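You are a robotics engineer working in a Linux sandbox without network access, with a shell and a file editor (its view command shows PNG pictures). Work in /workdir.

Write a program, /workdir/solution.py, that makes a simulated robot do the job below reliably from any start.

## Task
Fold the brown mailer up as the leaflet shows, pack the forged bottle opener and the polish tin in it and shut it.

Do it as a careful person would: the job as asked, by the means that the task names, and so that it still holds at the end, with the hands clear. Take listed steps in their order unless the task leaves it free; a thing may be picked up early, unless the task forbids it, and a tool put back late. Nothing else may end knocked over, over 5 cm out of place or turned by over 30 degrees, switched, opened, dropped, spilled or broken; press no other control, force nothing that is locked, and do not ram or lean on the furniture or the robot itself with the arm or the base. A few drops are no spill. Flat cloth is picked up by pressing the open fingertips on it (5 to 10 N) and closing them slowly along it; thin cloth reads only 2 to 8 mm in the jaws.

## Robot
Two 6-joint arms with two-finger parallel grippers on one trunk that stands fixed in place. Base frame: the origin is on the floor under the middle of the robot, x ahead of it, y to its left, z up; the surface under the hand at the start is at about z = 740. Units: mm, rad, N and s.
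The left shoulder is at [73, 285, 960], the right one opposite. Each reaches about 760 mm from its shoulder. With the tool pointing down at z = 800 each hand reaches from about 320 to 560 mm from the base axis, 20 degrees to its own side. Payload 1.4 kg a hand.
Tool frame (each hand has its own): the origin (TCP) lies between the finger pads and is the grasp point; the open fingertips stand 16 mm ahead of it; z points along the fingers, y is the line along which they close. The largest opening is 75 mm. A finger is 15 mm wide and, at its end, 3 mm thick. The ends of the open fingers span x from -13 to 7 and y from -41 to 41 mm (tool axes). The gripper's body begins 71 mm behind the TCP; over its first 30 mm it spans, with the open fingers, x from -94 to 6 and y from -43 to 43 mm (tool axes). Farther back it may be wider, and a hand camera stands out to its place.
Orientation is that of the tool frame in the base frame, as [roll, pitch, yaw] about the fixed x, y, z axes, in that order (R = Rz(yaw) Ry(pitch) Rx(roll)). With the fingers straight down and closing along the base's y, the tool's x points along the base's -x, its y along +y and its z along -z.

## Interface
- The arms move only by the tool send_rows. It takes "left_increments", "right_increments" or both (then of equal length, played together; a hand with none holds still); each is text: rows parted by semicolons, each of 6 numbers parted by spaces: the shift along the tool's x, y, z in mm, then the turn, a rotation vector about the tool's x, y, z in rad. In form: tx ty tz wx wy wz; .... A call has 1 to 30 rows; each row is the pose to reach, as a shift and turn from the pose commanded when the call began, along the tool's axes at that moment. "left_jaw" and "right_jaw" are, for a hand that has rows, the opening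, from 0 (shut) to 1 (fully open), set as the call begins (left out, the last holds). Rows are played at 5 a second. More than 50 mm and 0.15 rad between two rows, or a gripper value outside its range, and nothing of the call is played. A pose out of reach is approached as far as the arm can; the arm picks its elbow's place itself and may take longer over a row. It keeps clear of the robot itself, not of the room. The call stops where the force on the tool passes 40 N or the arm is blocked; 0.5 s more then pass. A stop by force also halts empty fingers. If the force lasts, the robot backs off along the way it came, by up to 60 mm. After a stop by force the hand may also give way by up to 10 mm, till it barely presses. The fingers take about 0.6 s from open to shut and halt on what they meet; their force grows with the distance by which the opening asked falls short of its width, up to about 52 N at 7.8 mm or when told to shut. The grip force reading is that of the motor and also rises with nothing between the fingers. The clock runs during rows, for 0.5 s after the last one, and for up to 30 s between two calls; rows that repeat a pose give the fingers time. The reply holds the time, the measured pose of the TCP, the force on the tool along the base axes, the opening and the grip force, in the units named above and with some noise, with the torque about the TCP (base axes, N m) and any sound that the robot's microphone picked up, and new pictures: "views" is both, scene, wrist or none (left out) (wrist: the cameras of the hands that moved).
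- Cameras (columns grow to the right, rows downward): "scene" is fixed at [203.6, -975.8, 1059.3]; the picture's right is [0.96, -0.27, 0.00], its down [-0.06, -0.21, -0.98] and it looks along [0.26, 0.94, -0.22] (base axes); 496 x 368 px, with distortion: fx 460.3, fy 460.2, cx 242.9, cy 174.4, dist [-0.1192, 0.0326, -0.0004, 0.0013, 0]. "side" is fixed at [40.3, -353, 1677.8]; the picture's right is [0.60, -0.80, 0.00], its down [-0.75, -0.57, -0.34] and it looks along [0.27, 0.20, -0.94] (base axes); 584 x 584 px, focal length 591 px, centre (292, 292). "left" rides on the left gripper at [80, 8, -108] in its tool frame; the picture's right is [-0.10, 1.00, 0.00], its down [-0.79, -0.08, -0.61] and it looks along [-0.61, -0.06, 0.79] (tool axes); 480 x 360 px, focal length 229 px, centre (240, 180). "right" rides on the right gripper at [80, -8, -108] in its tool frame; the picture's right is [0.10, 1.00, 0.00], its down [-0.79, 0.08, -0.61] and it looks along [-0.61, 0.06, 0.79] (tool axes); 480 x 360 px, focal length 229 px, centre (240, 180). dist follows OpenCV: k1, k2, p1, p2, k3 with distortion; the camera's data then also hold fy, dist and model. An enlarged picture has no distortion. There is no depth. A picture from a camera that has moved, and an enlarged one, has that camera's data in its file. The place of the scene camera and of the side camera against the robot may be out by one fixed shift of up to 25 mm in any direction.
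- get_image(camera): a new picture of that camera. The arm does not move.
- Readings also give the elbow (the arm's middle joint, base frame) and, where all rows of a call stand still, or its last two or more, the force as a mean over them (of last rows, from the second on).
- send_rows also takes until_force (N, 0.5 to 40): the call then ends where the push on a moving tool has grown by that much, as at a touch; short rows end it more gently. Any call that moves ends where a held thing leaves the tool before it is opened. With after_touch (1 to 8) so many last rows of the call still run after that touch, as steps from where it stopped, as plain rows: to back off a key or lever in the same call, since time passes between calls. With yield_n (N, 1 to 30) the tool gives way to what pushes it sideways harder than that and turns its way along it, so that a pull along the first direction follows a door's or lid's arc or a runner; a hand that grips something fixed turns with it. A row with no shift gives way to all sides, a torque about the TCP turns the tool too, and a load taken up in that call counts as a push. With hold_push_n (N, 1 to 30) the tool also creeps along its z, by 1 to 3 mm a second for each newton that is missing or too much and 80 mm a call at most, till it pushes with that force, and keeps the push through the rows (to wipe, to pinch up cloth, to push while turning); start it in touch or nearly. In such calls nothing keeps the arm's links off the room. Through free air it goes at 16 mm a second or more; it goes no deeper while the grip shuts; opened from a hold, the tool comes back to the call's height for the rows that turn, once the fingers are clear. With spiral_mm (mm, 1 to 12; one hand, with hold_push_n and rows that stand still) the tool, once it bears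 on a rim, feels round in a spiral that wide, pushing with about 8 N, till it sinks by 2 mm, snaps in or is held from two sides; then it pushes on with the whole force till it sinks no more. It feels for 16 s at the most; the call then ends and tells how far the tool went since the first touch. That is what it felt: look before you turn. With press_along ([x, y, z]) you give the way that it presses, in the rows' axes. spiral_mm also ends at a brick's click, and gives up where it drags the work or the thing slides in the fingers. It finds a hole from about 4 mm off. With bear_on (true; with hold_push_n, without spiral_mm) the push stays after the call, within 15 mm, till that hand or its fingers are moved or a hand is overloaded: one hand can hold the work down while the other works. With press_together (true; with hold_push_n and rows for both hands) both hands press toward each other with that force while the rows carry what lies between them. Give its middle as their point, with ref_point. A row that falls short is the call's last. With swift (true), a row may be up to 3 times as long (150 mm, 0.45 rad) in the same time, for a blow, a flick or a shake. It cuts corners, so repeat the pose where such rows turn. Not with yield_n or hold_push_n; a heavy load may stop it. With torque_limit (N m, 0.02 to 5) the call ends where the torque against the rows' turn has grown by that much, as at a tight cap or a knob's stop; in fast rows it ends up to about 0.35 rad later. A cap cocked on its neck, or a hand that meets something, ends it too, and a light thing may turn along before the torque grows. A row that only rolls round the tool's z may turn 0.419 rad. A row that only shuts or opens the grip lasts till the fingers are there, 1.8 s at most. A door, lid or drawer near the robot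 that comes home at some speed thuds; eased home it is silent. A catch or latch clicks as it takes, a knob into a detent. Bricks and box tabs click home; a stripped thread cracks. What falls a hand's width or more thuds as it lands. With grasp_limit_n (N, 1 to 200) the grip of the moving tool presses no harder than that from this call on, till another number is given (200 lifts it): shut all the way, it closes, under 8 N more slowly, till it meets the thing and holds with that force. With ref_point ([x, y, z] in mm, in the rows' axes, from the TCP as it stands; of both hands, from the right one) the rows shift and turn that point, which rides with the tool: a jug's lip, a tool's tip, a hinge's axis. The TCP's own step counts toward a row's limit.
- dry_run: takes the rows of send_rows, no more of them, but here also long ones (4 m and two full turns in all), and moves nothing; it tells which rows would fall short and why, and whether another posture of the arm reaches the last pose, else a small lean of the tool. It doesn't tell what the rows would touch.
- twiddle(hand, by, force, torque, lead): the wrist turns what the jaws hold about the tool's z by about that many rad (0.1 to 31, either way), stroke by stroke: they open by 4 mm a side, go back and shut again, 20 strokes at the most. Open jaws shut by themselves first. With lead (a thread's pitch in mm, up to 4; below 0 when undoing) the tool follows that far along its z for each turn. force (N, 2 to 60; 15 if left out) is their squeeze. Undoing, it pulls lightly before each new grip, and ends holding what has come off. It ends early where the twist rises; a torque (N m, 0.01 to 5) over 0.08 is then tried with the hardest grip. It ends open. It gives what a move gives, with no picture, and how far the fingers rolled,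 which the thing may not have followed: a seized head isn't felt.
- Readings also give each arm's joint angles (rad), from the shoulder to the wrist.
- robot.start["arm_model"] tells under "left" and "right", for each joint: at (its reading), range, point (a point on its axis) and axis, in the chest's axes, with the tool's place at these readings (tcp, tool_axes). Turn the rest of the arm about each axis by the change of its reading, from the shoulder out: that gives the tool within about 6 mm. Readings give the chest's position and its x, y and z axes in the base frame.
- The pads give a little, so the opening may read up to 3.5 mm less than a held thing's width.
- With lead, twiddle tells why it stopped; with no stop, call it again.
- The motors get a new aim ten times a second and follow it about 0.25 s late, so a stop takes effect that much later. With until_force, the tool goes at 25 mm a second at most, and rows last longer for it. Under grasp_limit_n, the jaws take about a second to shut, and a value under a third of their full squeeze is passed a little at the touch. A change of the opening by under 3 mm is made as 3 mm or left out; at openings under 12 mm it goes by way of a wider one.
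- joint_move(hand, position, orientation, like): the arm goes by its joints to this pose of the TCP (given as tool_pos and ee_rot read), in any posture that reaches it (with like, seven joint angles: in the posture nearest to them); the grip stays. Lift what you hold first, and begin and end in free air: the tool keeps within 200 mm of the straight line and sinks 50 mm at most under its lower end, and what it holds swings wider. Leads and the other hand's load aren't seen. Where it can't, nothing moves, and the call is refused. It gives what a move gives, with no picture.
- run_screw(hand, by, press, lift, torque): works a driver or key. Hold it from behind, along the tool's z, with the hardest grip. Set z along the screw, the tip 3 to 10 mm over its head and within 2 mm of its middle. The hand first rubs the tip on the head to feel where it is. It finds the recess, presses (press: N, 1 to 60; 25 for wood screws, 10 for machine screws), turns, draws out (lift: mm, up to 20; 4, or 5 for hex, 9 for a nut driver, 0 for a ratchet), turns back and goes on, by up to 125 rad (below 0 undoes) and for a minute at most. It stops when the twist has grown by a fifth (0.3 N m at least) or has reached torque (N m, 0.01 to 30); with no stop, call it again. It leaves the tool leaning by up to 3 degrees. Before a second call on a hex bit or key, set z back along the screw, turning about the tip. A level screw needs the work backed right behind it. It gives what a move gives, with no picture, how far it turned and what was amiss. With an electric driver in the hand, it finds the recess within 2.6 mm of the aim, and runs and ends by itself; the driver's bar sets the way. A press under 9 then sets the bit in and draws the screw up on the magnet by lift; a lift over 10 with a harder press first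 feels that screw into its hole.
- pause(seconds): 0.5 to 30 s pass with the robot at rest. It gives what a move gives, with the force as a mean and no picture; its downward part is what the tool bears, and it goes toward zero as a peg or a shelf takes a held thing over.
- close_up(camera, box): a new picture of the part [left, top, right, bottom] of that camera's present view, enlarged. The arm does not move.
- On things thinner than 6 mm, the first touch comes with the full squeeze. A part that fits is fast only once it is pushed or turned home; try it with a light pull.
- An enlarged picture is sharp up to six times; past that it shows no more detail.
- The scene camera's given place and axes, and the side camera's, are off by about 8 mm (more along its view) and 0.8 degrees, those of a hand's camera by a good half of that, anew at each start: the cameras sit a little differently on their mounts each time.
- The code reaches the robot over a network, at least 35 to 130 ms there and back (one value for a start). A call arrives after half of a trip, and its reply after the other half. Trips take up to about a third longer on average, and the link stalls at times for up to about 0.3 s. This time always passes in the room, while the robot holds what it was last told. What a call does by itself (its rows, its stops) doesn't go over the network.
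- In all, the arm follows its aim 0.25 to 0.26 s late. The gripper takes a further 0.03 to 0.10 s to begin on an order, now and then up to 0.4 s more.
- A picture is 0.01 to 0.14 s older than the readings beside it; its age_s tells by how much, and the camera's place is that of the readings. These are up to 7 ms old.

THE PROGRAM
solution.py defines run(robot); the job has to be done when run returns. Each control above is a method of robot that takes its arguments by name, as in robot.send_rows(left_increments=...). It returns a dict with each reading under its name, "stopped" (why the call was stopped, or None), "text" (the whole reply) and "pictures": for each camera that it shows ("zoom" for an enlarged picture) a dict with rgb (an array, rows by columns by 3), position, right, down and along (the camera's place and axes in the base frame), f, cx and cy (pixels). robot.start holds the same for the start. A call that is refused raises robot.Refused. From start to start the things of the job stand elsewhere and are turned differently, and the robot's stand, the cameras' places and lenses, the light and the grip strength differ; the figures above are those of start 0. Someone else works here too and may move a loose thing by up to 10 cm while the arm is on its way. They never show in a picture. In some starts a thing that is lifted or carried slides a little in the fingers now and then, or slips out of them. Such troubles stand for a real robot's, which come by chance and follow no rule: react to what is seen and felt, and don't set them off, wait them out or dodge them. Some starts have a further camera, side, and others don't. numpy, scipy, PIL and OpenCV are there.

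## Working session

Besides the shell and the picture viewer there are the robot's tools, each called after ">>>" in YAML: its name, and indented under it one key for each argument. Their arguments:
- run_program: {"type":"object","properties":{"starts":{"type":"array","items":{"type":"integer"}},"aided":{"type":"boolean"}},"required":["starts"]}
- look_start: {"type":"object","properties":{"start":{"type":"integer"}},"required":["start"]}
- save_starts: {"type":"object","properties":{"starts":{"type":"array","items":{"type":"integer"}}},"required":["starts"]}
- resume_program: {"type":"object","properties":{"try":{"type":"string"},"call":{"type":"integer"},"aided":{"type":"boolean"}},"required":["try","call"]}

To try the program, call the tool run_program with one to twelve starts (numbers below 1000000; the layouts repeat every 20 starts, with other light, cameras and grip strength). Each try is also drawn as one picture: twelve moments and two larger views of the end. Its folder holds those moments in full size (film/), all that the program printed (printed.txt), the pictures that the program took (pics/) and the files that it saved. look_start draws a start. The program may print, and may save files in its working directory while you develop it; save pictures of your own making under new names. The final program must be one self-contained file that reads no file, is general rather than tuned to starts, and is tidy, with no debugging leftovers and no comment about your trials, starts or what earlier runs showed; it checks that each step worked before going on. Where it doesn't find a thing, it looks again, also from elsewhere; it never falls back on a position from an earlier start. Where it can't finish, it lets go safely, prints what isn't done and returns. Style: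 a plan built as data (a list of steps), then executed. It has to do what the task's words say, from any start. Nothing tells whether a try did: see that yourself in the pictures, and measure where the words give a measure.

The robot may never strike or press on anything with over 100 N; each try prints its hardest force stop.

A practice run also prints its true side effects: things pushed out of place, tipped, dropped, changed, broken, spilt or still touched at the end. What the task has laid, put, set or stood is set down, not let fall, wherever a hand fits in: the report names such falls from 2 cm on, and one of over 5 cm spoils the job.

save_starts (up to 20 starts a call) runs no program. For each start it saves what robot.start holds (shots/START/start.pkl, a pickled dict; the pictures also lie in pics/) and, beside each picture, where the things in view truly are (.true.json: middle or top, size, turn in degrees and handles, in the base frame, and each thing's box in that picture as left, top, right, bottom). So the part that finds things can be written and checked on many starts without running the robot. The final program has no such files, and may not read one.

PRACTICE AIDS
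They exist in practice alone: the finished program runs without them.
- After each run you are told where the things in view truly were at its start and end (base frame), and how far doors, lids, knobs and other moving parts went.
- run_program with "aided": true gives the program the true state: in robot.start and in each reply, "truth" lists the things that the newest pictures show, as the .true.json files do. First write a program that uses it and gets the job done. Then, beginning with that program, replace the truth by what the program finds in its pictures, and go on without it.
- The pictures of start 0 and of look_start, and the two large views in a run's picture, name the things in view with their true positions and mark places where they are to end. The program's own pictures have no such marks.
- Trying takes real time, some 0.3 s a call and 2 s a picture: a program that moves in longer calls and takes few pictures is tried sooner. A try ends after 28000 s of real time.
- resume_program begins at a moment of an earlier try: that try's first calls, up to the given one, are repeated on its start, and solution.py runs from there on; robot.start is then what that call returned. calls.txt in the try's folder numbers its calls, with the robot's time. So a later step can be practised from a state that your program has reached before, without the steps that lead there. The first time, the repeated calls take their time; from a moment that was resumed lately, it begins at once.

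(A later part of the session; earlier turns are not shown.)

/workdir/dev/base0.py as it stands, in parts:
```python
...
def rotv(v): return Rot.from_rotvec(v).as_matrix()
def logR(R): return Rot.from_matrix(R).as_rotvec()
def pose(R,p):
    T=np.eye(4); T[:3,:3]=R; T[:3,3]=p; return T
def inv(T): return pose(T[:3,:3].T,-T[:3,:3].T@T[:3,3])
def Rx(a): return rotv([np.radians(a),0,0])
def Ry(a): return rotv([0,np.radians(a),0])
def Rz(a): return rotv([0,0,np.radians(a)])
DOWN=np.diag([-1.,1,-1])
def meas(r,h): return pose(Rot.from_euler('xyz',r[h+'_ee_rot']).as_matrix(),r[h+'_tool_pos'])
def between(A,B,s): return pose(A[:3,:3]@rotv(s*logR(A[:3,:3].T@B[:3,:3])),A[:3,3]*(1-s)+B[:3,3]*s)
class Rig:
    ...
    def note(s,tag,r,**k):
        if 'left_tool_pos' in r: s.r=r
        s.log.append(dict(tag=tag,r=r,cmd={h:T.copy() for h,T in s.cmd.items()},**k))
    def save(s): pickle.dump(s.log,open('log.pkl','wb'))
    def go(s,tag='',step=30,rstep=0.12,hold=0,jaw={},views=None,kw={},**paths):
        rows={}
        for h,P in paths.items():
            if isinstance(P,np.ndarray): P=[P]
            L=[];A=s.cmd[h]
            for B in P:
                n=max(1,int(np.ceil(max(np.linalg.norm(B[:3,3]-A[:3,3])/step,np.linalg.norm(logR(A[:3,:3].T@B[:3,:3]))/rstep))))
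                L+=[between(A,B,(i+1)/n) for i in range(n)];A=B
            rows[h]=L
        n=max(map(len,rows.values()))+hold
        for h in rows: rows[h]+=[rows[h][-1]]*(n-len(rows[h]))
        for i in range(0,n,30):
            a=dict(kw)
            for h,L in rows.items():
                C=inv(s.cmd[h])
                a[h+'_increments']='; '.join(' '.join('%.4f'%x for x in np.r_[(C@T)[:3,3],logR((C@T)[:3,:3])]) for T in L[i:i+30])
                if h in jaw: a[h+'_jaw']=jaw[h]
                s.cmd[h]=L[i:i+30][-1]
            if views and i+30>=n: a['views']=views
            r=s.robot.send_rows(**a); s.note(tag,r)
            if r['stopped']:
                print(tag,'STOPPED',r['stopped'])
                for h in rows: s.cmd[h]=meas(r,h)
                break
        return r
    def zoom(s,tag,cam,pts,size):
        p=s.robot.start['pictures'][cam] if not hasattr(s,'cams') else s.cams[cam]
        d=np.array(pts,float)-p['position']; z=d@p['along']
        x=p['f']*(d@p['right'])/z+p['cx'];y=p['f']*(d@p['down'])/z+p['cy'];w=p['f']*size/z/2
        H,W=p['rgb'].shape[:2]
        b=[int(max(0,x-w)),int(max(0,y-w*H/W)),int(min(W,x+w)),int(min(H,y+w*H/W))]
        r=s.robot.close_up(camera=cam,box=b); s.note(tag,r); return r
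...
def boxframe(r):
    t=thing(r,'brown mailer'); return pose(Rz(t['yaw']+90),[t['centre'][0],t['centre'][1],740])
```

>>> run_program:
  starts: [3,4]
  aided: true

```text
start 3: the program ran to its end; ended at 143 s after 53 calls; force stops 0; side effects: none; picture: runs/003_start3/film.png
truly, at the start (base frame, mm): brown mailer middle [386.0, -96.0, 741.0], turned -91.0 degrees; forged bottle opener middle [577.0, -291.0, 750.0], turned 169.0 degrees; brown mailer inside top [390.0, -97.0, 743.0], turned -91.0 degrees; polish tin middle [527.0, 222.0, 750.0], turned 143.0 degrees; brown mailer right inner wall middle [382.0, -281.0, 741.0], turned to 0.0 degrees (shut 90.0, open 0.0); brown mailer right wall top middle [383.0, -251.0, 741.0], turned to 0.0 degrees (shut 90.0, open 0.0); brown mailer right front ear middle [302.0, -215.0, 741.0], turned to -0.0 degrees (shut 90.0, open 0.0); brown mailer right outer wall middle [384.0, -221.0, 741.0], turned to -0.0 degrees (shut 90.0, open 0.0); brown mailer left inner wall middle [389.0, 88.0, 741.0], turned to 0.0 degrees (shut 90.0, open 0.0)
truly, at the end (base frame, mm): brown mailer middle [386.0, -98.0, 742.0], turned -91.0 degrees; forged bottle opener middle [577.0, -291.0, 750.0], turned 169.0 degrees; brown mailer inside top [390.0, -98.0, 743.0], turned -91.0 degrees; polish tin middle [527.0, 222.0, 750.0], turned 143.0 degrees; brown mailer right inner wall middle [382.0, -282.0, 742.0], turned to -0.0 degrees (shut 90.0, open 0.0); brown mailer right wall top middle [383.0, -252.0, 742.0], turned to -0.0 degrees (shut 90.0, open 0.0); brown mailer right outer wall middle [383.0, -223.0, 742.0], turned to 0.0 degrees (shut 90.0, open 0.0); brown mailer right front ear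 middle [302.0, -216.0, 742.0], turned to -0.0 degrees (shut 90.0, open 0.0); brown mailer right back ear middle [465.0, -219.0, 742.0], turned to 0.0 degrees (shut 90.0, open 0.0); brown mailer left inner wall middle [389.0, 87.0, 742.0], turned to -0.0 degrees (shut 90.0, open 0.0); notebook middle [790.0, 425.0, 746.0], turned -90.0 degrees; brown mailer left wall top middle [389.0, 57.0, 742.0], turned to -0.0 degrees (shut 90.0, open 0.0); brass wedge middle [360.0, 930.0, 750.0], turned -85.0 degrees; brown mailer right lid wing middle [549.0, -207.0, 742.0], turned to 0.0 degrees (shut 90.0, open 0.0)
truly, parts that move: brown mailer right inner wall turns from 90 (shut) to 0 (open) degrees: 0 at the start, 0 to 0 on the way, -0 at the end; brown mailer right wall top turns from 90 (shut) to 0 (open) degrees: 0 at the start, 0 to 0 on the way, -0 at the end; brown mailer right front ear turns from 90 (shut) to 0 (open) degrees: -0 at the start, -0 to -0 on the way, -0 at the end; brown mailer right outer wall turns from 90 (shut) to 0 (open) degrees: -0 at the start, -0 to -0 on the way, 0 at the end; brown mailer left inner wall turns from 90 (shut) to 0 (open) degrees: 0 at the start, 0 to 0 on the way, -0 at the end; brown mailer back wall turns from 90 (shut) to 0 (open) degrees: -0 at the start, -0 to -0 on the way, -0 at the end; brown mailer left back ear turns from 90 (shut) to 0 (open) degrees: 0 at the start, 0 to 0.1 on the way, 0.1 at the end; brown mailer left outer wall turns from 90 (shut) to 0 (open) degrees: -0 at the start, -0 to -0 on the way, 0 at the end
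.56, -0.756]
right_elbow: [186.9, -198.2, 1182.0]
right joints allow a turn about the tool's z of: [2.967, -1.222]
chest position: [-0.0, -0.0, 960.1]
chest axes: [[1.0, 0.0, 0.0], [0.0, 1.0, 0.0], [0.0, 0.0, 1.0]]
right [-0.6 -0.9  0.7] [ 0.001 -0.002 -0.001] [-2.9, -2.3, 0.4]
t: 77.1
left_tool_pos: [377.1, 493.0, 815.0]
left_ee_rot: [-2.93, -0.005, 3.061]
left_contact_force: [-2.6, -0.1, 0.4]
left_mean force: [-2.0, -1.18, 0.05]
left_moment: [0.01, -0.04, -0.03]
left_width: 74.8
left_finger_force: 0.0
left_joint angles: [-0.552, 0.777, 0.0, 1.433, 1.063, 1.403, -0.642]
left_elbow: [235.0, 407.1, 1148.0]
right_tool_pos: [453.8, -41.4, 815.5]
right_ee_rot: [3.101, 0.374, -1.325]
right_contact_force: [-4.0, -2.5, -0.1]
right_mean force: [-4.26, -2.0, 0.17]
right_moment: [-0.01, -0.01, -0.05]
right_width: 75.0
right_finger_force: 0.0
right_joint angles: [0.538, 0.88, 0.0, 1.206, 0.984, 1.203, -1.274]
right_elbow: [252.1, -185.9, 1127.9]
right joints allow a turn about the tool's z of: [3.491, -0.698]
chest position: [-0.0, -0.0, 960.1]
chest axes: [[1.0, 0.0, 0.0], [0.0, 1.0, 0.0], [0.0, 0.0, 1.0]]
right [-0.1  0.  -0.5] [-0.    -0.005 -0.005] [-4.0, -2.5, -0.1]
right [  1.   18.6 -17.8] [ 0.144 -0.003  0.258] [-5.7, -5.0, -0.5]
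right [ -2.6   7.4 -17.5] [0.12  0.042 0.252] [3.6, 1.7, 0.2]
right [ -5.4 -17.  -10.4] [0.121 0.038 0.246] [-0.8, -0.5, 0.2]
right [ -0.  -10.7 -15.3] [0.126 0.034 0.253] [-3.4, -2.0, 0.0]
right [ -8.7  27.6 -15.4] [0.113 0.037 0.248] [-0.5, -0.1, 0.2]
right [-12.6 -11.8 -31.1] [ 0.259 -0.093  0.234] [0.8, 1.2, -0.8]
right [-10.5 -11.7 -42.9] [ 0.234 -0.044  0.235] [4.0, 0.7, -1.8]
right [  8.7 -19.  -63.5] [ 0.24  -0.051  0.237] [-3.9, -0.9, 0.2]
right [ 15.5 -24.7 -73.2] [ 0.233 -0.05   0.227] [0.0, -0.2, -0.8]
right [ -9.  -29.8 -50.7] [ 0.243 -0.043  0.227] [2.1, 1.2, 0.0]
right [ -0.1 -47.7 -59.1] [ 0.237 -0.058  0.234] [0.6, -0.7, 0.7]
right [ 12.5  -9.3 -64.7] [ 0.237 -0.052  0.238] [-2.8, -1.4, 0.8]
right [ -7.7  -3.  -37.8] [ 0.255 -0.103  0.232] [-6.4, -2.6, 0.3]
right [ -2.8  -9.2 -51.1] [ 0.237 -0.048  0.235] [1.2, -0.4, -1.0]
right [ -3.4 -33.8 -54.1] [ 0.238 -0.049  0.23 ] [0.4, -0.9, 1.4]
right [ -4.8 -24.2 -49.9] [ 0.244 -0.052  0.236] [-2.3, -2.1, -0.1]
right [-14.3 -29.5 -41.2] [ 0.23  -0.055  0.232] [-3.1, -0.7, 1.0]
right [ -0.9  -5.4 -53. ] [ 0.24  -0.045  0.224] [2.3, 0.8, -1.3]
right [-15.7 -20.6 -41.5] [ 0.234 -0.053  0.226] [1.9, 1.3, -0.7]
right [-12.1 -26.6 -45. ] [ 0.235 -0.051  0.236] [-3.5, -1.1, -0.1]

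start 4: the program ran to its end; ended at 133 s after 53 calls; force stops 0; side effects: none; picture: runs/003_start4/film.png
truly, at the start (base frame, mm): brown mailer middle [350.0, -43.0, 741.0], turned -95.0 degrees; forged bottle opener middle [582.0, -356.0, 750.0], turned -98.0 degrees; brown mailer inside top [354.0, -43.0, 743.0], turned -95.0 degrees; polish tin middle [524.0, 154.0, 750.0], turned -44.0 degrees; brown mailer left inner wall middle [365.0, 141.0, 741.0], turned to 0.0 degrees (shut 90.0, open 0.0); brown mailer right inner wall middle [335.0, -227.0, 741.0], turned to 0.0 degrees (shut 90.0, open 0.0); brown mailer left wall top middle [362.0, 111.0, 741.0], turned to 0.0 degrees (shut 90.0, open 0.0); brown mailer right wall top middle [337.0, -197.0, 741.0], turned to 0.0 degrees (shut 90.0, open 0.0); brown mailer left front ear middle [278.0, 83.0, 741.0], turned to -0.0 degrees (shut 90.0, open 0.0); brown mailer left outer wall middle [360.0, 82.0, 741.0], turned to -0.0 degrees (shut 90.0, open 0.0); brown mailer right front ear middle [259.0, -156.0, 741.0], turned to -0.0 degrees (shut 90.0, open 0.0); brown mailer right outer wall middle [340.0, -168.0, 741.0], turned to -0.0 degrees (shut 90.0, open 0.0); brown mailer left back ear middle [441.0, 70.0, 741.0], turned to 0.0 degrees (shut 90.0, open 0.0)
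truly, at the end (base frame, mm): brown mailer middle [345.0, -81.0, 742.0], turned -92.0 degrees; forged bottle opener middle [582.0, -356.0, 750.0], turned -98.0 degrees; brown mailer inside top [349.0, -81.0, 743.0], turned -92.0 degrees; polish tin middle [524.0, 154.0, 750.0], turned -44.0 degrees; brown mailer left inner wall middle [352.0, 103.0, 742.0], turned to -0.0 degrees (shut 90.0, open 0.0); brown mailer left wall top middle [351.0, 74.0, 742.0], turned to 0.0 degrees (shut 90.0, open 0.0); brown mailer left front ear middle [268.0, 41.0, 742.0], turned to 0.1 degrees (shut 90.0, open 0.0); brown mailer left outer wall middle [350.0, 44.0, 742.0], turned to 0.0 degrees (shut 90.0, open 0.0); brown mailer right inner wall middle [338.0, -265.0, 742.0], turned to 0.0 degrees (shut 90.0, open 0.0); brown mailer right wall top middle [339.0, -236.0, 742.0], turned to 0.0 degrees (shut 90.0, open 0.0); brown mailer left back ear middle [431.0, 35.0, 742.0], turned to 0.1 degrees (shut 90.0, open 0.0); brown mailer right outer wall middle [340.0, -206.0, 742.0], turned to 0.0 degrees (shut 90.0, open 0.0); brown mailer right back ear middle [422.0, -204.0, 742.0], turned to 0.1 degrees (shut 90.0, open 0.0); brown mailer right front ear middle [259.0, -198.0, 742.0], turned to 0.0 degrees (shut 90.0, open 0.0); brown mailer front wall middle [262.0, -78.0, 742.0], turned to 0.0 degrees (shut 90.0, open 0.0); brown mailer left lid wing middle [515.0, 19.0, 742.0], turned to 0.1 degrees (shut 90.0, open 0.0)
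truly, parts that move: brown mailer left inner wall turns from 90 (shut) to 0 (open) degrees: 0 at the start, 0 to 0 on the way, -0 at the end; brown mailer right inner wall turns from 90 (shut) to 0 (open) degrees: 0 at the start, 0 to 0 on the way, 0 at the end; brown mailer left wall top turns from 90 (shut) to 0 (open) degrees: 0 at the start, 0 to 0 on the way, 0 at the end; brown mailer right wall top turns from 90 (shut) to 0 (open) degrees: 0 at the start, 0 to 0 on the way, 0 at the end; brown mailer left front ear turns from 90 (shut) to 0 (open) degrees: -0 at the start, -0 to 0.1 on the way, 0.1 at the end; brown mailer left outer wall turns from 90 (shut) to 0 (open) degrees: -0 at the start, -0 to -0 on the way, 0 at the end; brown mailer right front ear turns from 90 (shut) to 0 (open) degrees: -0 at the start, -0 to -0 on the way, 0 at the end; brown mailer right outer wall turns from 90 (shut) to 0 (open) degrees: -0 at the start, -0 to -0 on the way, 0 at the end
782, 1.595, -0.623]
right_elbow: [178.0, -175.0, 1176.0]
right joints allow a turn about the tool's z of: [2.793, -1.396]
chest position: [-0.1, 0.0, 960.0]
chest axes: [[1.0, 0.0, 0.0], [0.0, 1.0, 0.0], [0.0, 0.0, 1.0]]
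right [-0.2 -0.8 -0.1] [ 0.004 -0.001 -0.004] [-2.9, -1.7, 0.2]
t: 67.5
left_tool_pos: [236.9, 286.5, 869.1]
left_ee_rot: [-2.944, 0.126, 3.087]
left_contact_force: [0.9, -0.3, 0.8]
left_mean force: [1.33, 0.1, -0.26]
left_moment: [-0.01, -0.01, -0.01]
left_width: 74.9
left_finger_force: 0.0
left_joint angles: [-0.089, -0.197, 0.0, 2.456, 0.789, 1.358, -0.145]
left_elbow: [28.1, 297.1, 1219.0]
right_tool_pos: [420.7, 6.3, 817.7]
right_ee_rot: [3.1, 0.379, -1.323]
right_contact_force: [-3.2, -1.6, 1.0]
right_mean force: [-3.8, -2.44, 0.32]
right_moment: [0.04, -0.02, -0.01]
right_width: 74.9
right_finger_force: 0.1
right_joint angles: [0.658, 0.859, 0.0, 1.236, 0.929, 1.208, -1.147]
right_elbow: [233.9, -165.1, 1131.9]
right joints allow a turn about the tool's z of: [3.316, -0.873]
chest position: [-0.1, 0.0, 960.0]
chest axes: [[1.0, 0.0, 0.0], [0.0, 1.0, 0.0], [0.0, 0.0, 1.0]]
right [-0.8 -0.4  1.7] [ 0.004 -0.003 -0.003] [-3.2, -1.6, 1.0]
right [ -5.4  17.1 -15.9] [0.143 0.025 0.269] [4.7, 3.8, -0.3]
right [ -2.9   8.7 -15.9] [0.129 0.047 0.266] [-0.8, -0.2, -0.2]
right [ -6.4 -17.4  -8.8] [0.13  0.034 0.261] [-1.7, -1.2, 1.1]
right [  0.6  -9.8 -13.1] [0.132 0.038 0.264] [-2.8, -1.7, -0.6]
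right [ -8.1  30.7 -17.4] [0.129 0.041 0.262] [-0.6, 0.0, 0.1]
right [ -9.8  -1.2 -30.3] [ 0.271 -0.1    0.253] [-2.3, -2.3, -0.3]
right [-15.9  -6.4 -38.5] [ 0.232 -0.038  0.246] [1.8, 1.5, -1.0]
right [  5.2 -15.5 -58.5] [ 0.238 -0.039  0.25 ] [-2.0, -1.1, 0.5]
right [ 13.3 -22.3 -66.7] [ 0.228 -0.043  0.243] [-1.8, 0.5, 0.5]
right [-15.7 -27.  -43.4] [ 0.234 -0.033  0.245] [1.4, 0.6, -0.3]
right [ -6.1 -46.  -53.2] [ 0.232 -0.043  0.25 ] [-2.9, -0.5, -0.7]
right [  8.   -5.1 -60.8] [ 0.235 -0.042  0.25 ] [-1.8, -2.0, 1.7]
right [-22.2  -1.2 -28. ] [ 0.234 -0.043  0.246] [-7.8, -4.8, 0.1]
right [ -6.5  -6.1 -47.3] [ 0.233 -0.031  0.251] [1.2, 0.4, -0.6]
right [ -8.3 -30.7 -48.3] [ 0.236 -0.04   0.246] [-0.4, -0.1, -2.1]
right [ -7.1 -19.8 -46.6] [ 0.236 -0.043  0.25 ] [-2.8, -2.5, -0.1]
right [-19.1 -24.8 -36.2] [ 0.235 -0.041  0.246] [-0.6, 0.1, 0.8]
right [ -3.9  -0.9 -50.3] [ 0.235 -0.032  0.244] [3.7, 2.3, -1.8]
right [-19.6 -16.6 -32.2] [ 0.235 -0.043  0.24 ] [-0.6, -0.9, 0.3]
right [-17.2 -22.7 -37.2] [ 0.235 -0.045  0.253] [-2.7, -1.3, 0.8]
```

```bash
cd /workdir; cat > w/outline.py <<'E'
import sys; sys.path.insert(0,'dev')
from base0 import *
L=pickle.load(open('runs/003_start3/log.pkl','rb'))
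print([ (l['tag'],l['r']['text'][:0]) for l in L[:3]], L[8]['r'].keys())
print(L[8]['r']['text'])
for l in L[8:32]:
    if 'short' in l['r']['text'] or 'reach' in l['r']['text']: print([x for x in l['r']['text'].split('\n') if ':' not in x[:25]])
B=boxframe(L[0]['r'])
S=4
U,V=np.meshgrid(np.arange(-240,240,1/S),np.arange(300,-140,-1/S))
P=np.stack([U,V,U*0+2.5,U*0+1],-1)@B.T
out=np.zeros(U.shape+(3,),np.uint8)
for l in L[1:8]:
    p=l['r']['pictures']['zoom']
    d=P[...,:3]-p['position']; z=d@p['along']
    x=p['f']*(d@p['right'])/z+p['cx'];y=p['f']*(d@p['down'])/z+p['cy']
    im=cv2.remap(p['rgb'][:,:,::-1].copy(),x.astype('f4')-.5,y.astype('f4')-.5,cv2.INTER_CUBIC)
    m=(x>2)&(x<582)&(y>2)&(y<582); out[m]=im[m]
cv2.imwrite('w/rect.png',out)
cv2.imwrite('w/rect_s.png',cv2.resize(out,None,fx=.6,fy=.6,interpolation=cv2.INTER_AREA))
E
python3 w/outline.py
```

```text
[('start', ''), ('blank', ''), ('blank', '')] dict_keys(['stopped', 'text', 't', 'left_tool_pos', 'left_ee_rot', 'left_contact_force', 'left_mean force', 'left_moment', 'left_width', 'left_finger_force', 'left_joint angles', 'left_elbow', 'right_tool_pos', 'right_ee_rot', 'right_contact_force', 'right_mean force', 'right_moment', 'right_width', 'right_finger_force', 'right_joint angles', 'right_elbow', "left joints allow a turn about the tool's z of", 'chest position', 'chest axes', 'truth', 'pictures'])
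t: 4.9
left_tool_pos: [423.5, -47.7, 899.1]
left_ee_rot: [-2.747, 0.461, 2.108]
left_contact_force: [-4.2, 1.6, -1.3]
left_mean force: [-4.18, 2.06, -0.65]
left_moment: [-0.04, -0.02, 0.02]
left_width: 75.0
left_finger_force: 0.0
left_joint angles: [0.623, 0.894, 0.0, 0.909, 1.075, 1.028, -0.429]
left_elbow: [243.0, 168.1, 1125.0]
right_tool_pos: [234.7, -496.1, 1018.7]
right_ee_rot: [-3.13, -0.002, 3.14]
right_contact_force: [-0.4, -0.6, 0.3]
right_mean force: [0.11, -0.12, -0.44]
right_moment: [0.02, 0.01, -0.01]
right_width: 75.0
right_finger_force: 0.0
right_joint angles: [-0.726, 0.086, 0.0, 1.585, 1.466, 1.581, -0.724]
right_elbow: [92.0, -328.0, 1223.0]
left joints allow a turn about the tool's z of: [1.571, -2.618]
chest position: [-0.0, -0.0, 960.1]
chest axes: [[1.0, 0.0, 0.0], [0.0, 1.0, 0.0], [0.0, 0.0, 1.0]]
['left hand out of reach, approached as far as the arm can: row 7 (row 7: joint 4 at its end (1 is at the shoulder); short by 5.0 mm and 0.052 rad)', "left joints allow a turn about the tool's z of: [2.269, -1.92]"]
['left hand out of reach, approached as far as the arm can: row 8 (row 8: joint 4 at its end (1 is at the shoulder); short by 9.0 mm and 0.07 rad)', "left joints allow a turn about the tool's z of: [0.0, -1.396]"]
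['left hand out of reach, approached as far as the arm can: row 14 (row 14: joint 4 at its end (1 is at the shoulder); short by 8.0 mm and 0.122 rad)', "left joints allow a turn about the tool's z of: [1.396, -0.175]"]
```

View /workdir/w/rect_s.png

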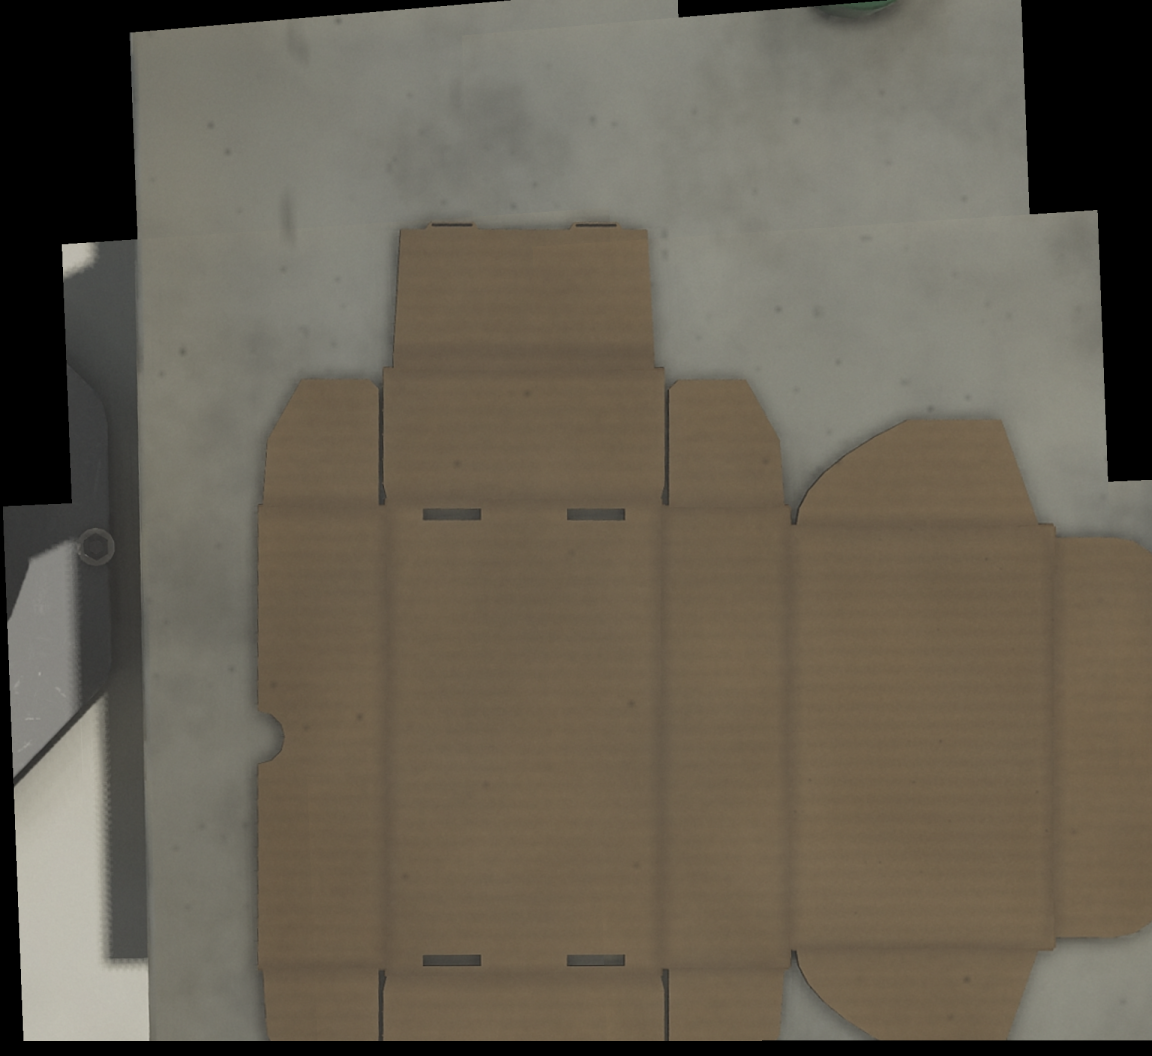

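```bash
cd /workdir; sed -i "s/Rz(t\['yaw'\]+90)/Rz(t['yaw'])/" dev/base0.py; cat > dev/e2.py <<'E'
def run(robot):
    g=Rig(robot); B=boxframe(robot.start)
    g.note('start',robot.start)
    P=lambda u,v,w=0:(B@[u,v,w,1])[:3]
    for u,v in [(-150,-40),(0,-40),(150,-40),(-70,200),(70,200),(-100,90),(100,90)]:
        g.zoom('blank','side',P(u,v),230)
    g.save()
E
cat dev/base0.py dev/e2.py > solution.py
```

```text
(no output)
```

>>> run_program:
  starts: [1]
  aided: true

```text
start 1: the program ran to its end; ended at 1 s after 7 calls; force stops 0; side effects: none; picture: runs/004_start1/film.png
truly, at the start (base frame, mm): brown mailer middle [429.0, 12.0, 741.0], turned -115.0 degrees; forged bottle opener middle [604.0, -256.0, 750.0], turned 82.0 degrees; brown mailer inside top [433.0, 11.0, 743.0], turned -115.0 degrees; polish tin middle [615.0, 225.0, 750.0], turned -121.0 degrees; brown mailer left front ear middle [405.0, 155.0, 741.0], turned to -0.0 degrees (shut 90.0, open 0.0); brown mailer right inner wall middle [352.0, -155.0, 741.0], turned to 0.0 degrees (shut 90.0, open 0.0); brown mailer left inner wall middle [506.0, 180.0, 741.0], turned to 0.0 degrees (shut 90.0, open 0.0); brown mailer left wall top middle [494.0, 153.0, 741.0], turned to 0.0 degrees (shut 90.0, open 0.0); brown mailer right wall top middle [364.0, -128.0, 741.0], turned to 0.0 degrees (shut 90.0, open 0.0); brown mailer left outer wall middle [482.0, 126.0, 741.0], turned to -0.0 degrees (shut 90.0, open 0.0)
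truly, at the end (base frame, mm): brown mailer middle [429.0, 12.0, 741.0], turned -115.0 degrees; forged bottle opener middle [604.0, -256.0, 750.0], turned 82.0 degrees; brown mailer inside top [433.0, 11.0, 743.0], turned -115.0 degrees; polish tin middle [615.0, 225.0, 750.0], turned -121.0 degrees; brown mailer left front ear middle [405.0, 155.0, 741.0], turned to -0.0 degrees (shut 90.0, open 0.0); brown mailer right inner wall middle [352.0, -155.0, 741.0], turned to 0.0 degrees (shut 90.0, open 0.0); brown mailer left inner wall middle [506.0, 180.0, 741.0], turned to 0.0 degrees (shut 90.0, open 0.0); brown mailer left wall top middle [494.0, 153.0, 741.0], turned to 0.0 degrees (shut 90.0, open 0.0); brown mailer right wall top middle [364.0, -128.0, 741.0], turned to 0.0 degrees (shut 90.0, open 0.0); brown mailer left outer wall middle [482.0, 126.0, 741.0], turned to -0.0 degrees (shut 90.0, open 0.0)
truly, parts that move: brown mailer left front ear turns from 90 (shut) to 0 (open) degrees: -0 at the start, -0 to -0 on the way, -0 at the end; brown mailer right inner wall turns from 90 (shut) to 0 (open) degrees: 0 at the start, 0 to 0 on the way, 0 at the end; brown mailer left inner wall turns from 90 (shut) to 0 (open) degrees: 0 at the start, 0 to 0 on the way, 0 at the end; brown mailer left wall top turns from 90 (shut) to 0 (open) degrees: 0 at the start, 0 to 0 on the way, 0 at the end; brown mailer right wall top turns from 90 (shut) to 0 (open) degrees: 0 at the start, 0 to 0 on the way, 0 at the end; brown mailer left outer wall turns from 90 (shut) to 0 (open) degrees: -0 at the start, -0 to -0 on the way, -0 at the end
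```

```bash
cd /workdir; cat > w/outline.py <<'E'
import sys; sys.path.insert(0,'dev')
from base0 import *
import glob
L=pickle.load(open(sorted(glob.glob('runs/*start1/log.pkl'))[-1],'rb'))
B=boxframe(L[0]['r'])
S=4
U,V=np.meshgrid(np.arange(-240,240,1/S),np.arange(300,-140,-1/S))
P=np.stack([U,V,U*0+2.5,U*0+1],-1)@B.T
out=np.zeros(U.shape+(3,),np.uint8)
for l in L[1:8]:
    p=l['r']['pictures']['zoom']
    d=P[...,:3]-p['position']; z=d@p['along']
    x=p['f']*(d@p['right'])/z+p['cx'];y=p['f']*(d@p['down'])/z+p['cy']
    im=cv2.remap(p['rgb'][:,:,::-1].copy(),x.astype('f4')-.5,y.astype('f4')-.5,cv2.INTER_CUBIC)
    m=(x>2)&(x<582)&(y>2)&(y<582); out[m]=im[m]
cv2.imwrite('w/rect.png',out)
f=cv2.GaussianBlur(out.astype('f4'),(0,0),1.2)
c=(f[...,2]-f[...,0])/(f.sum(-1)+1)
print(np.percentile(c,[10,30,50,70,90,95]))
m=(c>0.09).astype('u1')
cs,hi=cv2.findContours(m,cv2.RETR_CCOMP,cv2.CHAIN_APPROX_NONE)
for k in cs:
    if cv2.contourArea(k)>500:
        a=cv2.approxPolyDP(k,3,True)[:,0]
        print(cv2.contourArea(k)/16,[(float(x/S-240),float(300-y/S)) for x,y in a])
E
python3 w/outline.py
```

```text
[0.02571282 0.03438937 0.11942523 0.12709697 0.13205098 0.13436379]
112418.8125 [(51.5, 263.0), (42.75, 265.0), (-80.5, 264.5), (-88.75, 262.75), (-96.75, 257.25), (-101.0, 250.5), (-102.5, 243.75), (-102.5, 218.5), (-108.0, 216.25), (-108.5, 210.0), (-151.5, 194.0), (-150.75, 153.25), (-143.75, 140.0), (-130.25, 121.25), (-121.0, 113.0), (-113.5, 109.5), (-108.75, 108.75), (-107.5, 107.25), (-113.75, 106.25), (-116.25, 103.25), (-142.5, 101.25), (-166.5, 87.75), (-167.75, 85.25), (-167.5, 59.25), (-163.75, 54.75), (-116.5, 55.0), (-115.5, 53.25), (-119.0, 52.0), (-124.25, 53.5), (-172.5, 52.25), (-173.5, 48.25), (-230.0, 45.0), (-230.25, 36.0), (-233.0, 32.75), (-231.5, 31.25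), (-231.5, 16.5), (-233.0, 14.75), (-230.25, 12.5), (-230.0, -25.0), (-232.75, -27.75), (-231.0, -29.25), (-231.0, -41.5), (-232.5, -45.5), (-229.75, -47.75), (-229.0, -57.75), (-173.0, -60.5), (-171.5, -64.75), (-130.5, -65.0), (-118.75, -63.5), (-115.0, -64.25), (-114.5, -65.5), (-116.0, -66.5), (-160.0, -66.25), (-163.25, -67.0), (-166.25, -70.0), (-166.5, -98.75), (-139.75, -113.25), (-115.75, -114.5), (-113.5, -116.75), (-28.75, -116.25), (-27.0, -111.25), (-23.5, -107.25), (-16.5, -105.25), (-11.0, -107.0), (-7.5, -110.5), (-5.0, -116.25), (79.75, -115.75), (81.25, -113.5), (106.5, -111.75), (132.5, -96.5), (132.25, -69.25), (128.75, -65.5), (80.75, -65.25), (80.0, -63.75), (81.0, -62.75), (84.0, -62.25), (89.0, -63.75), (136.75, -63.25), (138.25, -59.0), (195.0, -55.25), (195.0, -45.75), (197.75, -43.25), (196.25, -40.5), (196.5, -27.0), (197.75, -25.25), (194.75, -22.25), (194.5, 14.0), (197.25, 18.25), (195.75, 20.25), (195.75, 33.75), (197.0, 35.25), (194.25, 38.0), (194.0, 47.25), (137.25, 50.0), (136.0, 54.25), (87.75, 54.5), (82.75, 52.75), (79.25, 54.25), (80.0, 56.0), (127.25, 56.25), (131.25, 60.5), (131.25, 88.0), (106.0, 102.5), (79.5, 104.25), (77.25, 107.25), (72.5, 107.0), (70.75, 108.25), (71.75, 109.5), (78.0, 110.75), (82.75, 113.25), (90.75, 119.75), (100.0, 131.0), (109.0, 146.0), (114.25, 156.75), (114.0, 194.75), (111.25, 196.75), (70.5, 211.25), (70.25, 217.0), (64.5, 219.5), (64.5, 243.25), (62.75, 251.5), (58.25, 258.25)]
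116.15625 [(-112.25, -23.75), (-108.5, -24.75), (-108.25, -45.5), (-109.25, -47.75), (-112.5, -47.75), (-113.25, -46.75), (-113.25, -24.5)]
115.09375 [(74.5, -22.75), (77.25, -22.75), (78.25, -25.25), (78.25, -45.0), (77.0, -47.0), (74.25, -46.75), (73.25, -44.25), (73.25, -24.5)]
118.90625 [(-109.75, 36.5), (-108.75, 35.75), (-108.75, 13.5), (-112.75, 12.25), (-113.75, 35.5)]
116.15625 [(74.0, 37.5), (77.75, 36.5), (77.75, 14.5), (76.5, 13.25), (73.0, 14.25), (72.75, 36.5)]
```

```bash
cd /workdir; cat > w/kin.py <<'E'
import sys; sys.path.insert(0,'dev')
from base0 import *
np.set_printoptions(suppress=True,precision=2,linewidth=150)
J=[0,1,3,4,5,6]
def screw(p,a,q):
    R=rotv(np.array(a)/np.linalg.norm(a)*q); return pose(R,np.array(p)-R@p)
for h in('left','right'):
  acc=[]
  for i in range(20):
    s=pickle.load(open('shots/%d/start.pkl'%i,'rb')); m=s['arm_model'][h]
    q0=np.zeros(7); q0[5]=np.pi/2; q0[3]=np.pi/2
    T=np.eye(4); rows=[]
    for j in J:
        rows.append(np.r_[T[:3,:3]@m['point'][j]+T[:3,3],T[:3,:3]@m['axis'][j]])
        T=T@screw(m['point'][j],m['axis'][j],q0[j]-m['at'][j])
    E=T@pose(np.array(m['tool_axes']).T,m['tcp'])
    rows.append(np.r_[E[:3,3],E[:3,2]]);rows.append(np.r_[E[:3,0],E[:3,1]])
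    acc.append(rows)
  print(np.mean(acc,0)); print(np.std(acc,0).max())
for i in range(6):
    s=pickle.load(open('shots/%d/start.pkl'%i,'rb'))
    for h in('left','right'):
        p=s['pictures'][h]; C=inv(meas(s,h))@pose(np.array([p['right'],p['down'],p['along']]).T,p['position']); print(h,C[:3,3],C[:3,:3].T.ravel().round(3),p['f'],p['rgb'].shape)
E
python3 w/kin.py
```

```text
[[ 60.   300.   -40.9    0.     0.    -1.  ]
 [ 80.   299.97  -0.     0.     1.     0.  ]
 [ 80.   299.98 263.99   0.     1.     0.  ]
 [325.01 299.97 323.99   0.     1.    -0.  ]
 [399.   299.99 363.48   0.     0.     1.  ]
 [434.31 299.99 323.98  -1.     0.     0.  ]
 [565.32 299.99 279.98   1.    -0.    -0.  ]
 [ -0.    -0.    -1.     0.     1.    -0.  ]]
0.06191719735987722
[[  60.   -300.    -40.9     0.      0.      1.  ]
 [  80.   -299.99   -0.     -0.      1.      0.  ]
 [  79.99 -299.98  264.     -0.      1.      0.  ]
 [ 325.01 -299.97  323.99   -0.      1.      0.  ]
 [ 398.98 -300.    363.49   -0.      0.     -1.  ]
 [ 434.3  -300.    323.98    1.      0.     -0.  ]
 [ 565.3  -299.99  280.      1.      0.     -0.  ]
 [  -0.     -0.     -1.     -0.      1.     -0.  ]]
0.06679897626321037
left [  80.4     8.54 -107.84] [-0.1   0.99  0.   -0.79 -0.08 -0.61 -0.61 -0.06  0.79] 229.4 (360, 480, 3)
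right [  79.52   -7.55 -107.72] [ 0.1   0.99  0.   -0.79  0.08 -0.61 -0.61  0.06  0.79] 229.4 (360, 480, 3)
left [  79.72    8.41 -107.65] [-0.1   0.99 -0.   -0.79 -0.08 -0.61 -0.61 -0.06  0.79] 229.4 (360, 480, 3)
right [  79.16   -7.81 -108.1 ] [ 0.1   0.99  0.   -0.79  0.08 -0.61 -0.61  0.06  0.79] 229.4 (360, 480, 3)
left [  80.58    7.73 -108.02] [-0.1   0.99  0.   -0.79 -0.08 -0.61 -0.61 -0.06  0.79] 229.4 (360, 480, 3)
right [  79.97   -7.46 -108.  ] [ 0.1   0.99 -0.   -0.79  0.08 -0.61 -0.61  0.06  0.79] 229.4 (360, 480, 3)
left [  80.68    6.97 -107.89] [-0.1   0.99  0.   -0.79 -0.08 -0.61 -0.61 -0.06  0.79] 229.4 (360, 480, 3)
right [  80.21   -7.37 -107.77] [ 0.1   0.99  0.   -0.79  0.08 -0.61 -0.61  0.06  0.79] 229.4 (360, 480, 3)
left [  79.5     8.8  -108.11] [-0.1   0.99 -0.   -0.79 -0.08 -0.61 -0.61 -0.06  0.79] 229.4 (360, 480, 3)
right [  79.31   -8.18 -107.75] [ 0.1   0.99 -0.   -0.79  0.08 -0.61 -0.61  0.06  0.79] 229.4 (360, 480, 3)
left [  79.29    7.05 -107.84] [-0.1   0.99 -0.   -0.79 -0.08 -0.61 -0.61 -0.06  0.79] 229.4 (360, 480, 3)
right [  81.7    -8.05 -106.77] [ 0.1   0.99 -0.   -0.79  0.08 -0.61 -0.61  0.06  0.79] 229.4 (360, 480, 3)
```

```bash
cd /workdir; cat >> dev/base0.py <<'E'
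JP=np.array([[60,0,0],[80,0,0],[80,0,264],[325,0,324],[399,0,324],[399,0,324.]])
Q0=np.array([0,0,np.pi/2,0,np.pi/2,0])
QLO=np.array([-2.583,-1.536,.035,-1.536,.035,-2.059]);QHI=np.array([3.019,2.059,3.054,1.536,3.107,2.059])
SG={'left':1,'right':-1}
TOOL0=pose(np.array([[0,0,-1.],[0,1,0],[1,0,0]]).T,[565.3,0,280])
def axes(h):
    s=SG[h]; return np.array([[0,0,-s],[0,1,0],[0,1,0],[0,1,0],[0,0,s],[-s,0,0.]])
def rod(a,q):
    K=np.array([[0,-a[2],a[1]],[a[2],0,-a[0]],[-a[1],a[0],0]]); return np.eye(3)+np.sin(q)*K+(1-np.cos(q))*K@K
def fk(h,q,full=False):
    R=np.eye(3);p=np.array([0,300.*SG[h],960]);A=axes(h);ax=[];pt=[];fr=[]
    for j in range(6):
        ax.append(R@A[j]);pt.append(R@JP[j]+p)
        R=R@rod(A[j],q[j]-Q0[j]);p=pt[-1]-R@JP[j];fr.append(pose(R,p))
    T=fr[-1]@TOOL0
    return (T,np.array(ax),np.array(pt),fr) if full else T
def ik(h,T,q=None,it=40):
    q=np.array([0.3,.7,1.3,1.,1.57,0]) if q is None else np.array(q,float)
    for _ in range(it):
        M,ax,pt,_f=fk(h,q,True)
        e=np.r_[T[:3,3]-M[:3,3],200*logR(T[:3,:3]@M[:3,:3].T)]
        if np.abs(e).max()<.02:break
        J=np.vstack([np.cross(ax,M[:3,3]-pt).T,200*ax.T])
        d=np.linalg.solve(J.T@J+25*np.eye(6),J.T@e); d*=min(1,.5/np.abs(d).max())
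        q=np.clip(q+d,QLO,QHI)
    return q,np.linalg.norm(e)
def joints(r,h): return np.array(r[h+'_joint angles'])[[0,1,3,4,5,6]]
def margin(q): return np.minimum(q-QLO,QHI-q).min()
E
python3 - <<'E'
import re
s=open('/workdir/dev/base0.py').read()
s=s.replace("""            if r['stopped']:
                print(tag,'STOPPED',r['stopped'])
""","""            if r['stopped'] or 'out of reach' in r['text']:
                print(tag,'STOPPED',r['stopped'],[x for x in r['text'].split('\\n') if 'reach' in x])
""")
open('/workdir/dev/base0.py','w').write(s)
E
cat > dev/e3.py <<'E'
def run(robot):
    g=Rig(robot); B=boxframe(robot.start)
    g.note('start',robot.start)
    P=lambda u,v,w=0:(B@[u,v,w,1])[:3]
    rng=np.random.default_rng(0)
    for h,sg in(('left',1),('right',-1)):
        home=g.cmd[h].copy(); n=0
        up=home.copy(); 
        while n<30:
            yaw=-sg*rng.uniform(-60,140); R=Rz(yaw)@Ry(rng.uniform(-30,30))@Rx(rng.uniform(-45,45))@DOWN
            p=P(-sg*rng.uniform(-60,170),rng.uniform(-100,130),rng.uniform(70,170))
            T=pose(R,p); q=joints(g.r,h); ok=True
            for s in np.linspace(.1,1,10):
                q,e=ik(h,between(g.cmd[h],T,s),q)
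                if e>.1 or (margin(q)<.08 and s>.35): ok=False;break
            if not ok: continue
            n+=1
            r=g.go('cal',views='wrist',hold=2,jaw={h:[1,1,0.5,0][n%4]},**{h:T})
        g.note('home',robot.joint_move(hand=h,position=robot.start[h+'_tool_pos'],orientation=robot.start[h+'_ee_rot'])); g.cmd[h]=home
    g.save()
E
cat dev/base0.py dev/e3.py > solution.py
```

```text
(no output)
```

>>> run_program:
  starts: [1,7]
  aided: true

```text
start 1: the program ran to its end; ended at 223 s after 62 calls; force stops 0; side effects: none; picture: runs/005_start1/film.png
truly, at the start (base frame, mm): brown mailer middle [429.0, 12.0, 741.0], turned -115.0 degrees; forged bottle opener middle [604.0, -256.0, 750.0], turned 82.0 degrees; brown mailer inside top [433.0, 11.0, 743.0], turned -115.0 degrees; polish tin middle [615.0, 225.0, 750.0], turned -121.0 degrees; brown mailer left front ear middle [405.0, 155.0, 741.0], turned to -0.0 degrees (shut 90.0, open 0.0); brown mailer right inner wall middle [352.0, -155.0, 741.0], turned to 0.0 degrees (shut 90.0, open 0.0); brown mailer left inner wall middle [506.0, 180.0, 741.0], turned to 0.0 degrees (shut 90.0, open 0.0); brown mailer left wall top middle [494.0, 153.0, 741.0], turned to 0.0 degrees (shut 90.0, open 0.0); brown mailer right wall top middle [364.0, -128.0, 741.0], turned to 0.0 degrees (shut 90.0, open 0.0); brown mailer left outer wall middle [482.0, 126.0, 741.0], turned to -0.0 degrees (shut 90.0, open 0.0)
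truly, at the end (base frame, mm): brown mailer middle [429.0, 12.0, 741.0], turned -115.0 degrees; forged bottle opener middle [604.0, -256.0, 750.0], turned 82.0 degrees; brown mailer inside top [433.0, 11.0, 743.0], turned -115.0 degrees; polish tin middle [615.0, 225.0, 750.0], turned -121.0 degrees; brown mailer left front ear middle [405.0, 155.0, 741.0], turned to -0.0 degrees (shut 90.0, open 0.0); brown mailer right inner wall middle [352.0, -155.0, 741.0], turned to 0.0 degrees (shut 90.0, open 0.0); brown mailer left inner wall middle [506.0, 180.0, 741.0], turned to 0.0 degrees (shut 90.0, open 0.0); brown mailer left wall top middle [494.0, 153.0, 741.0], turned to 0.0 degrees (shut 90.0, open 0.0); brown mailer right wall top middle [364.0, -128.0, 741.0], turned to 0.0 degrees (shut 90.0, open 0.0); brown mailer left outer wall middle [482.0, 126.0, 741.0], turned to -0.0 degrees (shut 90.0, open 0.0)
truly, parts that move: brown mailer left front ear turns from 90 (shut) to 0 (open) degrees: -0 at the start, -0 to -0 on the way, -0 at the end; brown mailer right inner wall turns from 90 (shut) to 0 (open) degrees: 0 at the start, 0 to 0 on the way, 0 at the end; brown mailer left inner wall turns from 90 (shut) to 0 (open) degrees: 0 at the start, 0 to 0 on the way, 0 at the end; brown mailer left wall top turns from 90 (shut) to 0 (open) degrees: 0 at the start, 0 to 0 on the way, 0 at the end; brown mailer right wall top turns from 90 (shut) to 0 (open) degrees: 0 at the start, 0 to 0 on the way, 0 at the end; brown mailer left outer wall turns from 90 (shut) to 0 (open) degrees: -0 at the start, -0 to -0 on the way, -0 at the end; brown mailer back wall turns from 90 (shut) to 0 (open) degrees: -0 at the start, -0 to -0 on the way, -0 at the end; brown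 mailer lid turns from 90 (shut) to 0 (open) degrees: -0 at the start, -0 to -0 on the way, -0 at the end

start 7: the program ran to its end; ended at 202 s after 62 calls; force stops 0; side effects: none; picture: runs/005_start7/film.png
truly, at the start (base frame, mm): brown mailer middle [357.0, -27.0, 741.0], turned -95.0 degrees; forged bottle opener middle [454.0, -224.0, 750.0], turned -110.0 degrees; brown mailer inside top [361.0, -28.0, 743.0], turned -95.0 degrees; polish tin middle [462.0, 273.0, 750.0], turned 103.0 degrees; brown mailer right inner wall middle [340.0, -210.0, 741.0], turned to 0.0 degrees (shut 90.0, open 0.0); brown mailer right wall top middle [343.0, -181.0, 741.0], turned to 0.0 degrees (shut 90.0, open 0.0); brown mailer left inner wall middle [375.0, 156.0, 741.0], turned to 0.0 degrees (shut 90.0, open 0.0); brown mailer right outer wall middle [345.0, -152.0, 741.0], turned to -0.0 degrees (shut 90.0, open 0.0); brown mailer right front ear middle [265.0, -139.0, 741.0], turned to -0.0 degrees (shut 90.0, open 0.0); brown mailer right back ear middle [427.0, -154.0, 741.0], turned to 0.0 degrees (shut 90.0, open 0.0); brown mailer left wall top middle [372.0, 127.0, 741.0], turned to 0.0 degrees (shut 90.0, open 0.0)
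truly, at the end (base frame, mm): brown mailer middle [357.0, -27.0, 741.0], turned -95.0 degrees; forged bottle opener middle [454.0, -224.0, 750.0], turned -110.0 degrees; brown mailer inside top [361.0, -28.0, 743.0], turned -95.0 degrees; polish tin middle [462.0, 273.0, 750.0], turned 103.0 degrees; brown mailer right inner wall middle [340.0, -210.0, 741.0], turned to 0.0 degrees (shut 90.0, open 0.0); brown mailer right wall top middle [343.0, -181.0, 741.0], turned to 0.0 degrees (shut 90.0, open 0.0); brown mailer left inner wall middle [375.0, 156.0, 741.0], turned to 0.0 degrees (shut 90.0, open 0.0); brown mailer right outer wall middle [345.0, -152.0, 741.0], turned to -0.0 degrees (shut 90.0, open 0.0); brown mailer right front ear middle [265.0, -139.0, 741.0], turned to -0.0 degrees (shut 90.0, open 0.0); brown mailer left wall top middle [372.0, 127.0, 741.0], turned to 0.0 degrees (shut 90.0, open 0.0); brown mailer right back ear middle [427.0, -154.0, 741.0], turned to 0.0 degrees (shut 90.0, open 0.0)
truly, parts that move: brown mailer right inner wall turns from 90 (shut) to 0 (open) degrees: 0 at the start, 0 to 0 on the way, 0 at the end; brown mailer right wall top turns from 90 (shut) to 0 (open) degrees: 0 at the start, 0 to 0 on the way, 0 at the end; brown mailer left inner wall turns from 90 (shut) to 0 (open) degrees: 0 at the start, 0 to 0 on the way, 0 at the end; brown mailer right outer wall turns from 90 (shut) to 0 (open) degrees: -0 at the start, -0 to -0 on the way, -0 at the end; brown mailer right front ear turns from 90 (shut) to 0 (open) degrees: -0 at the start, -0 to -0 on the way, -0 at the end; brown mailer right back ear turns from 90 (shut) to 0 (open) degrees: 0 at the start, 0 to 0 on the way, 0 at the end; brown mailer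 left wall top turns from 90 (shut) to 0 (open) degrees: 0 at the start, 0 to 0 on the way, 0 at the end; brown mailer left back ear turns from 90 (shut) to 0 (open) degrees: 0 at the start, 0 to 0 on the way, 0 at the end
```

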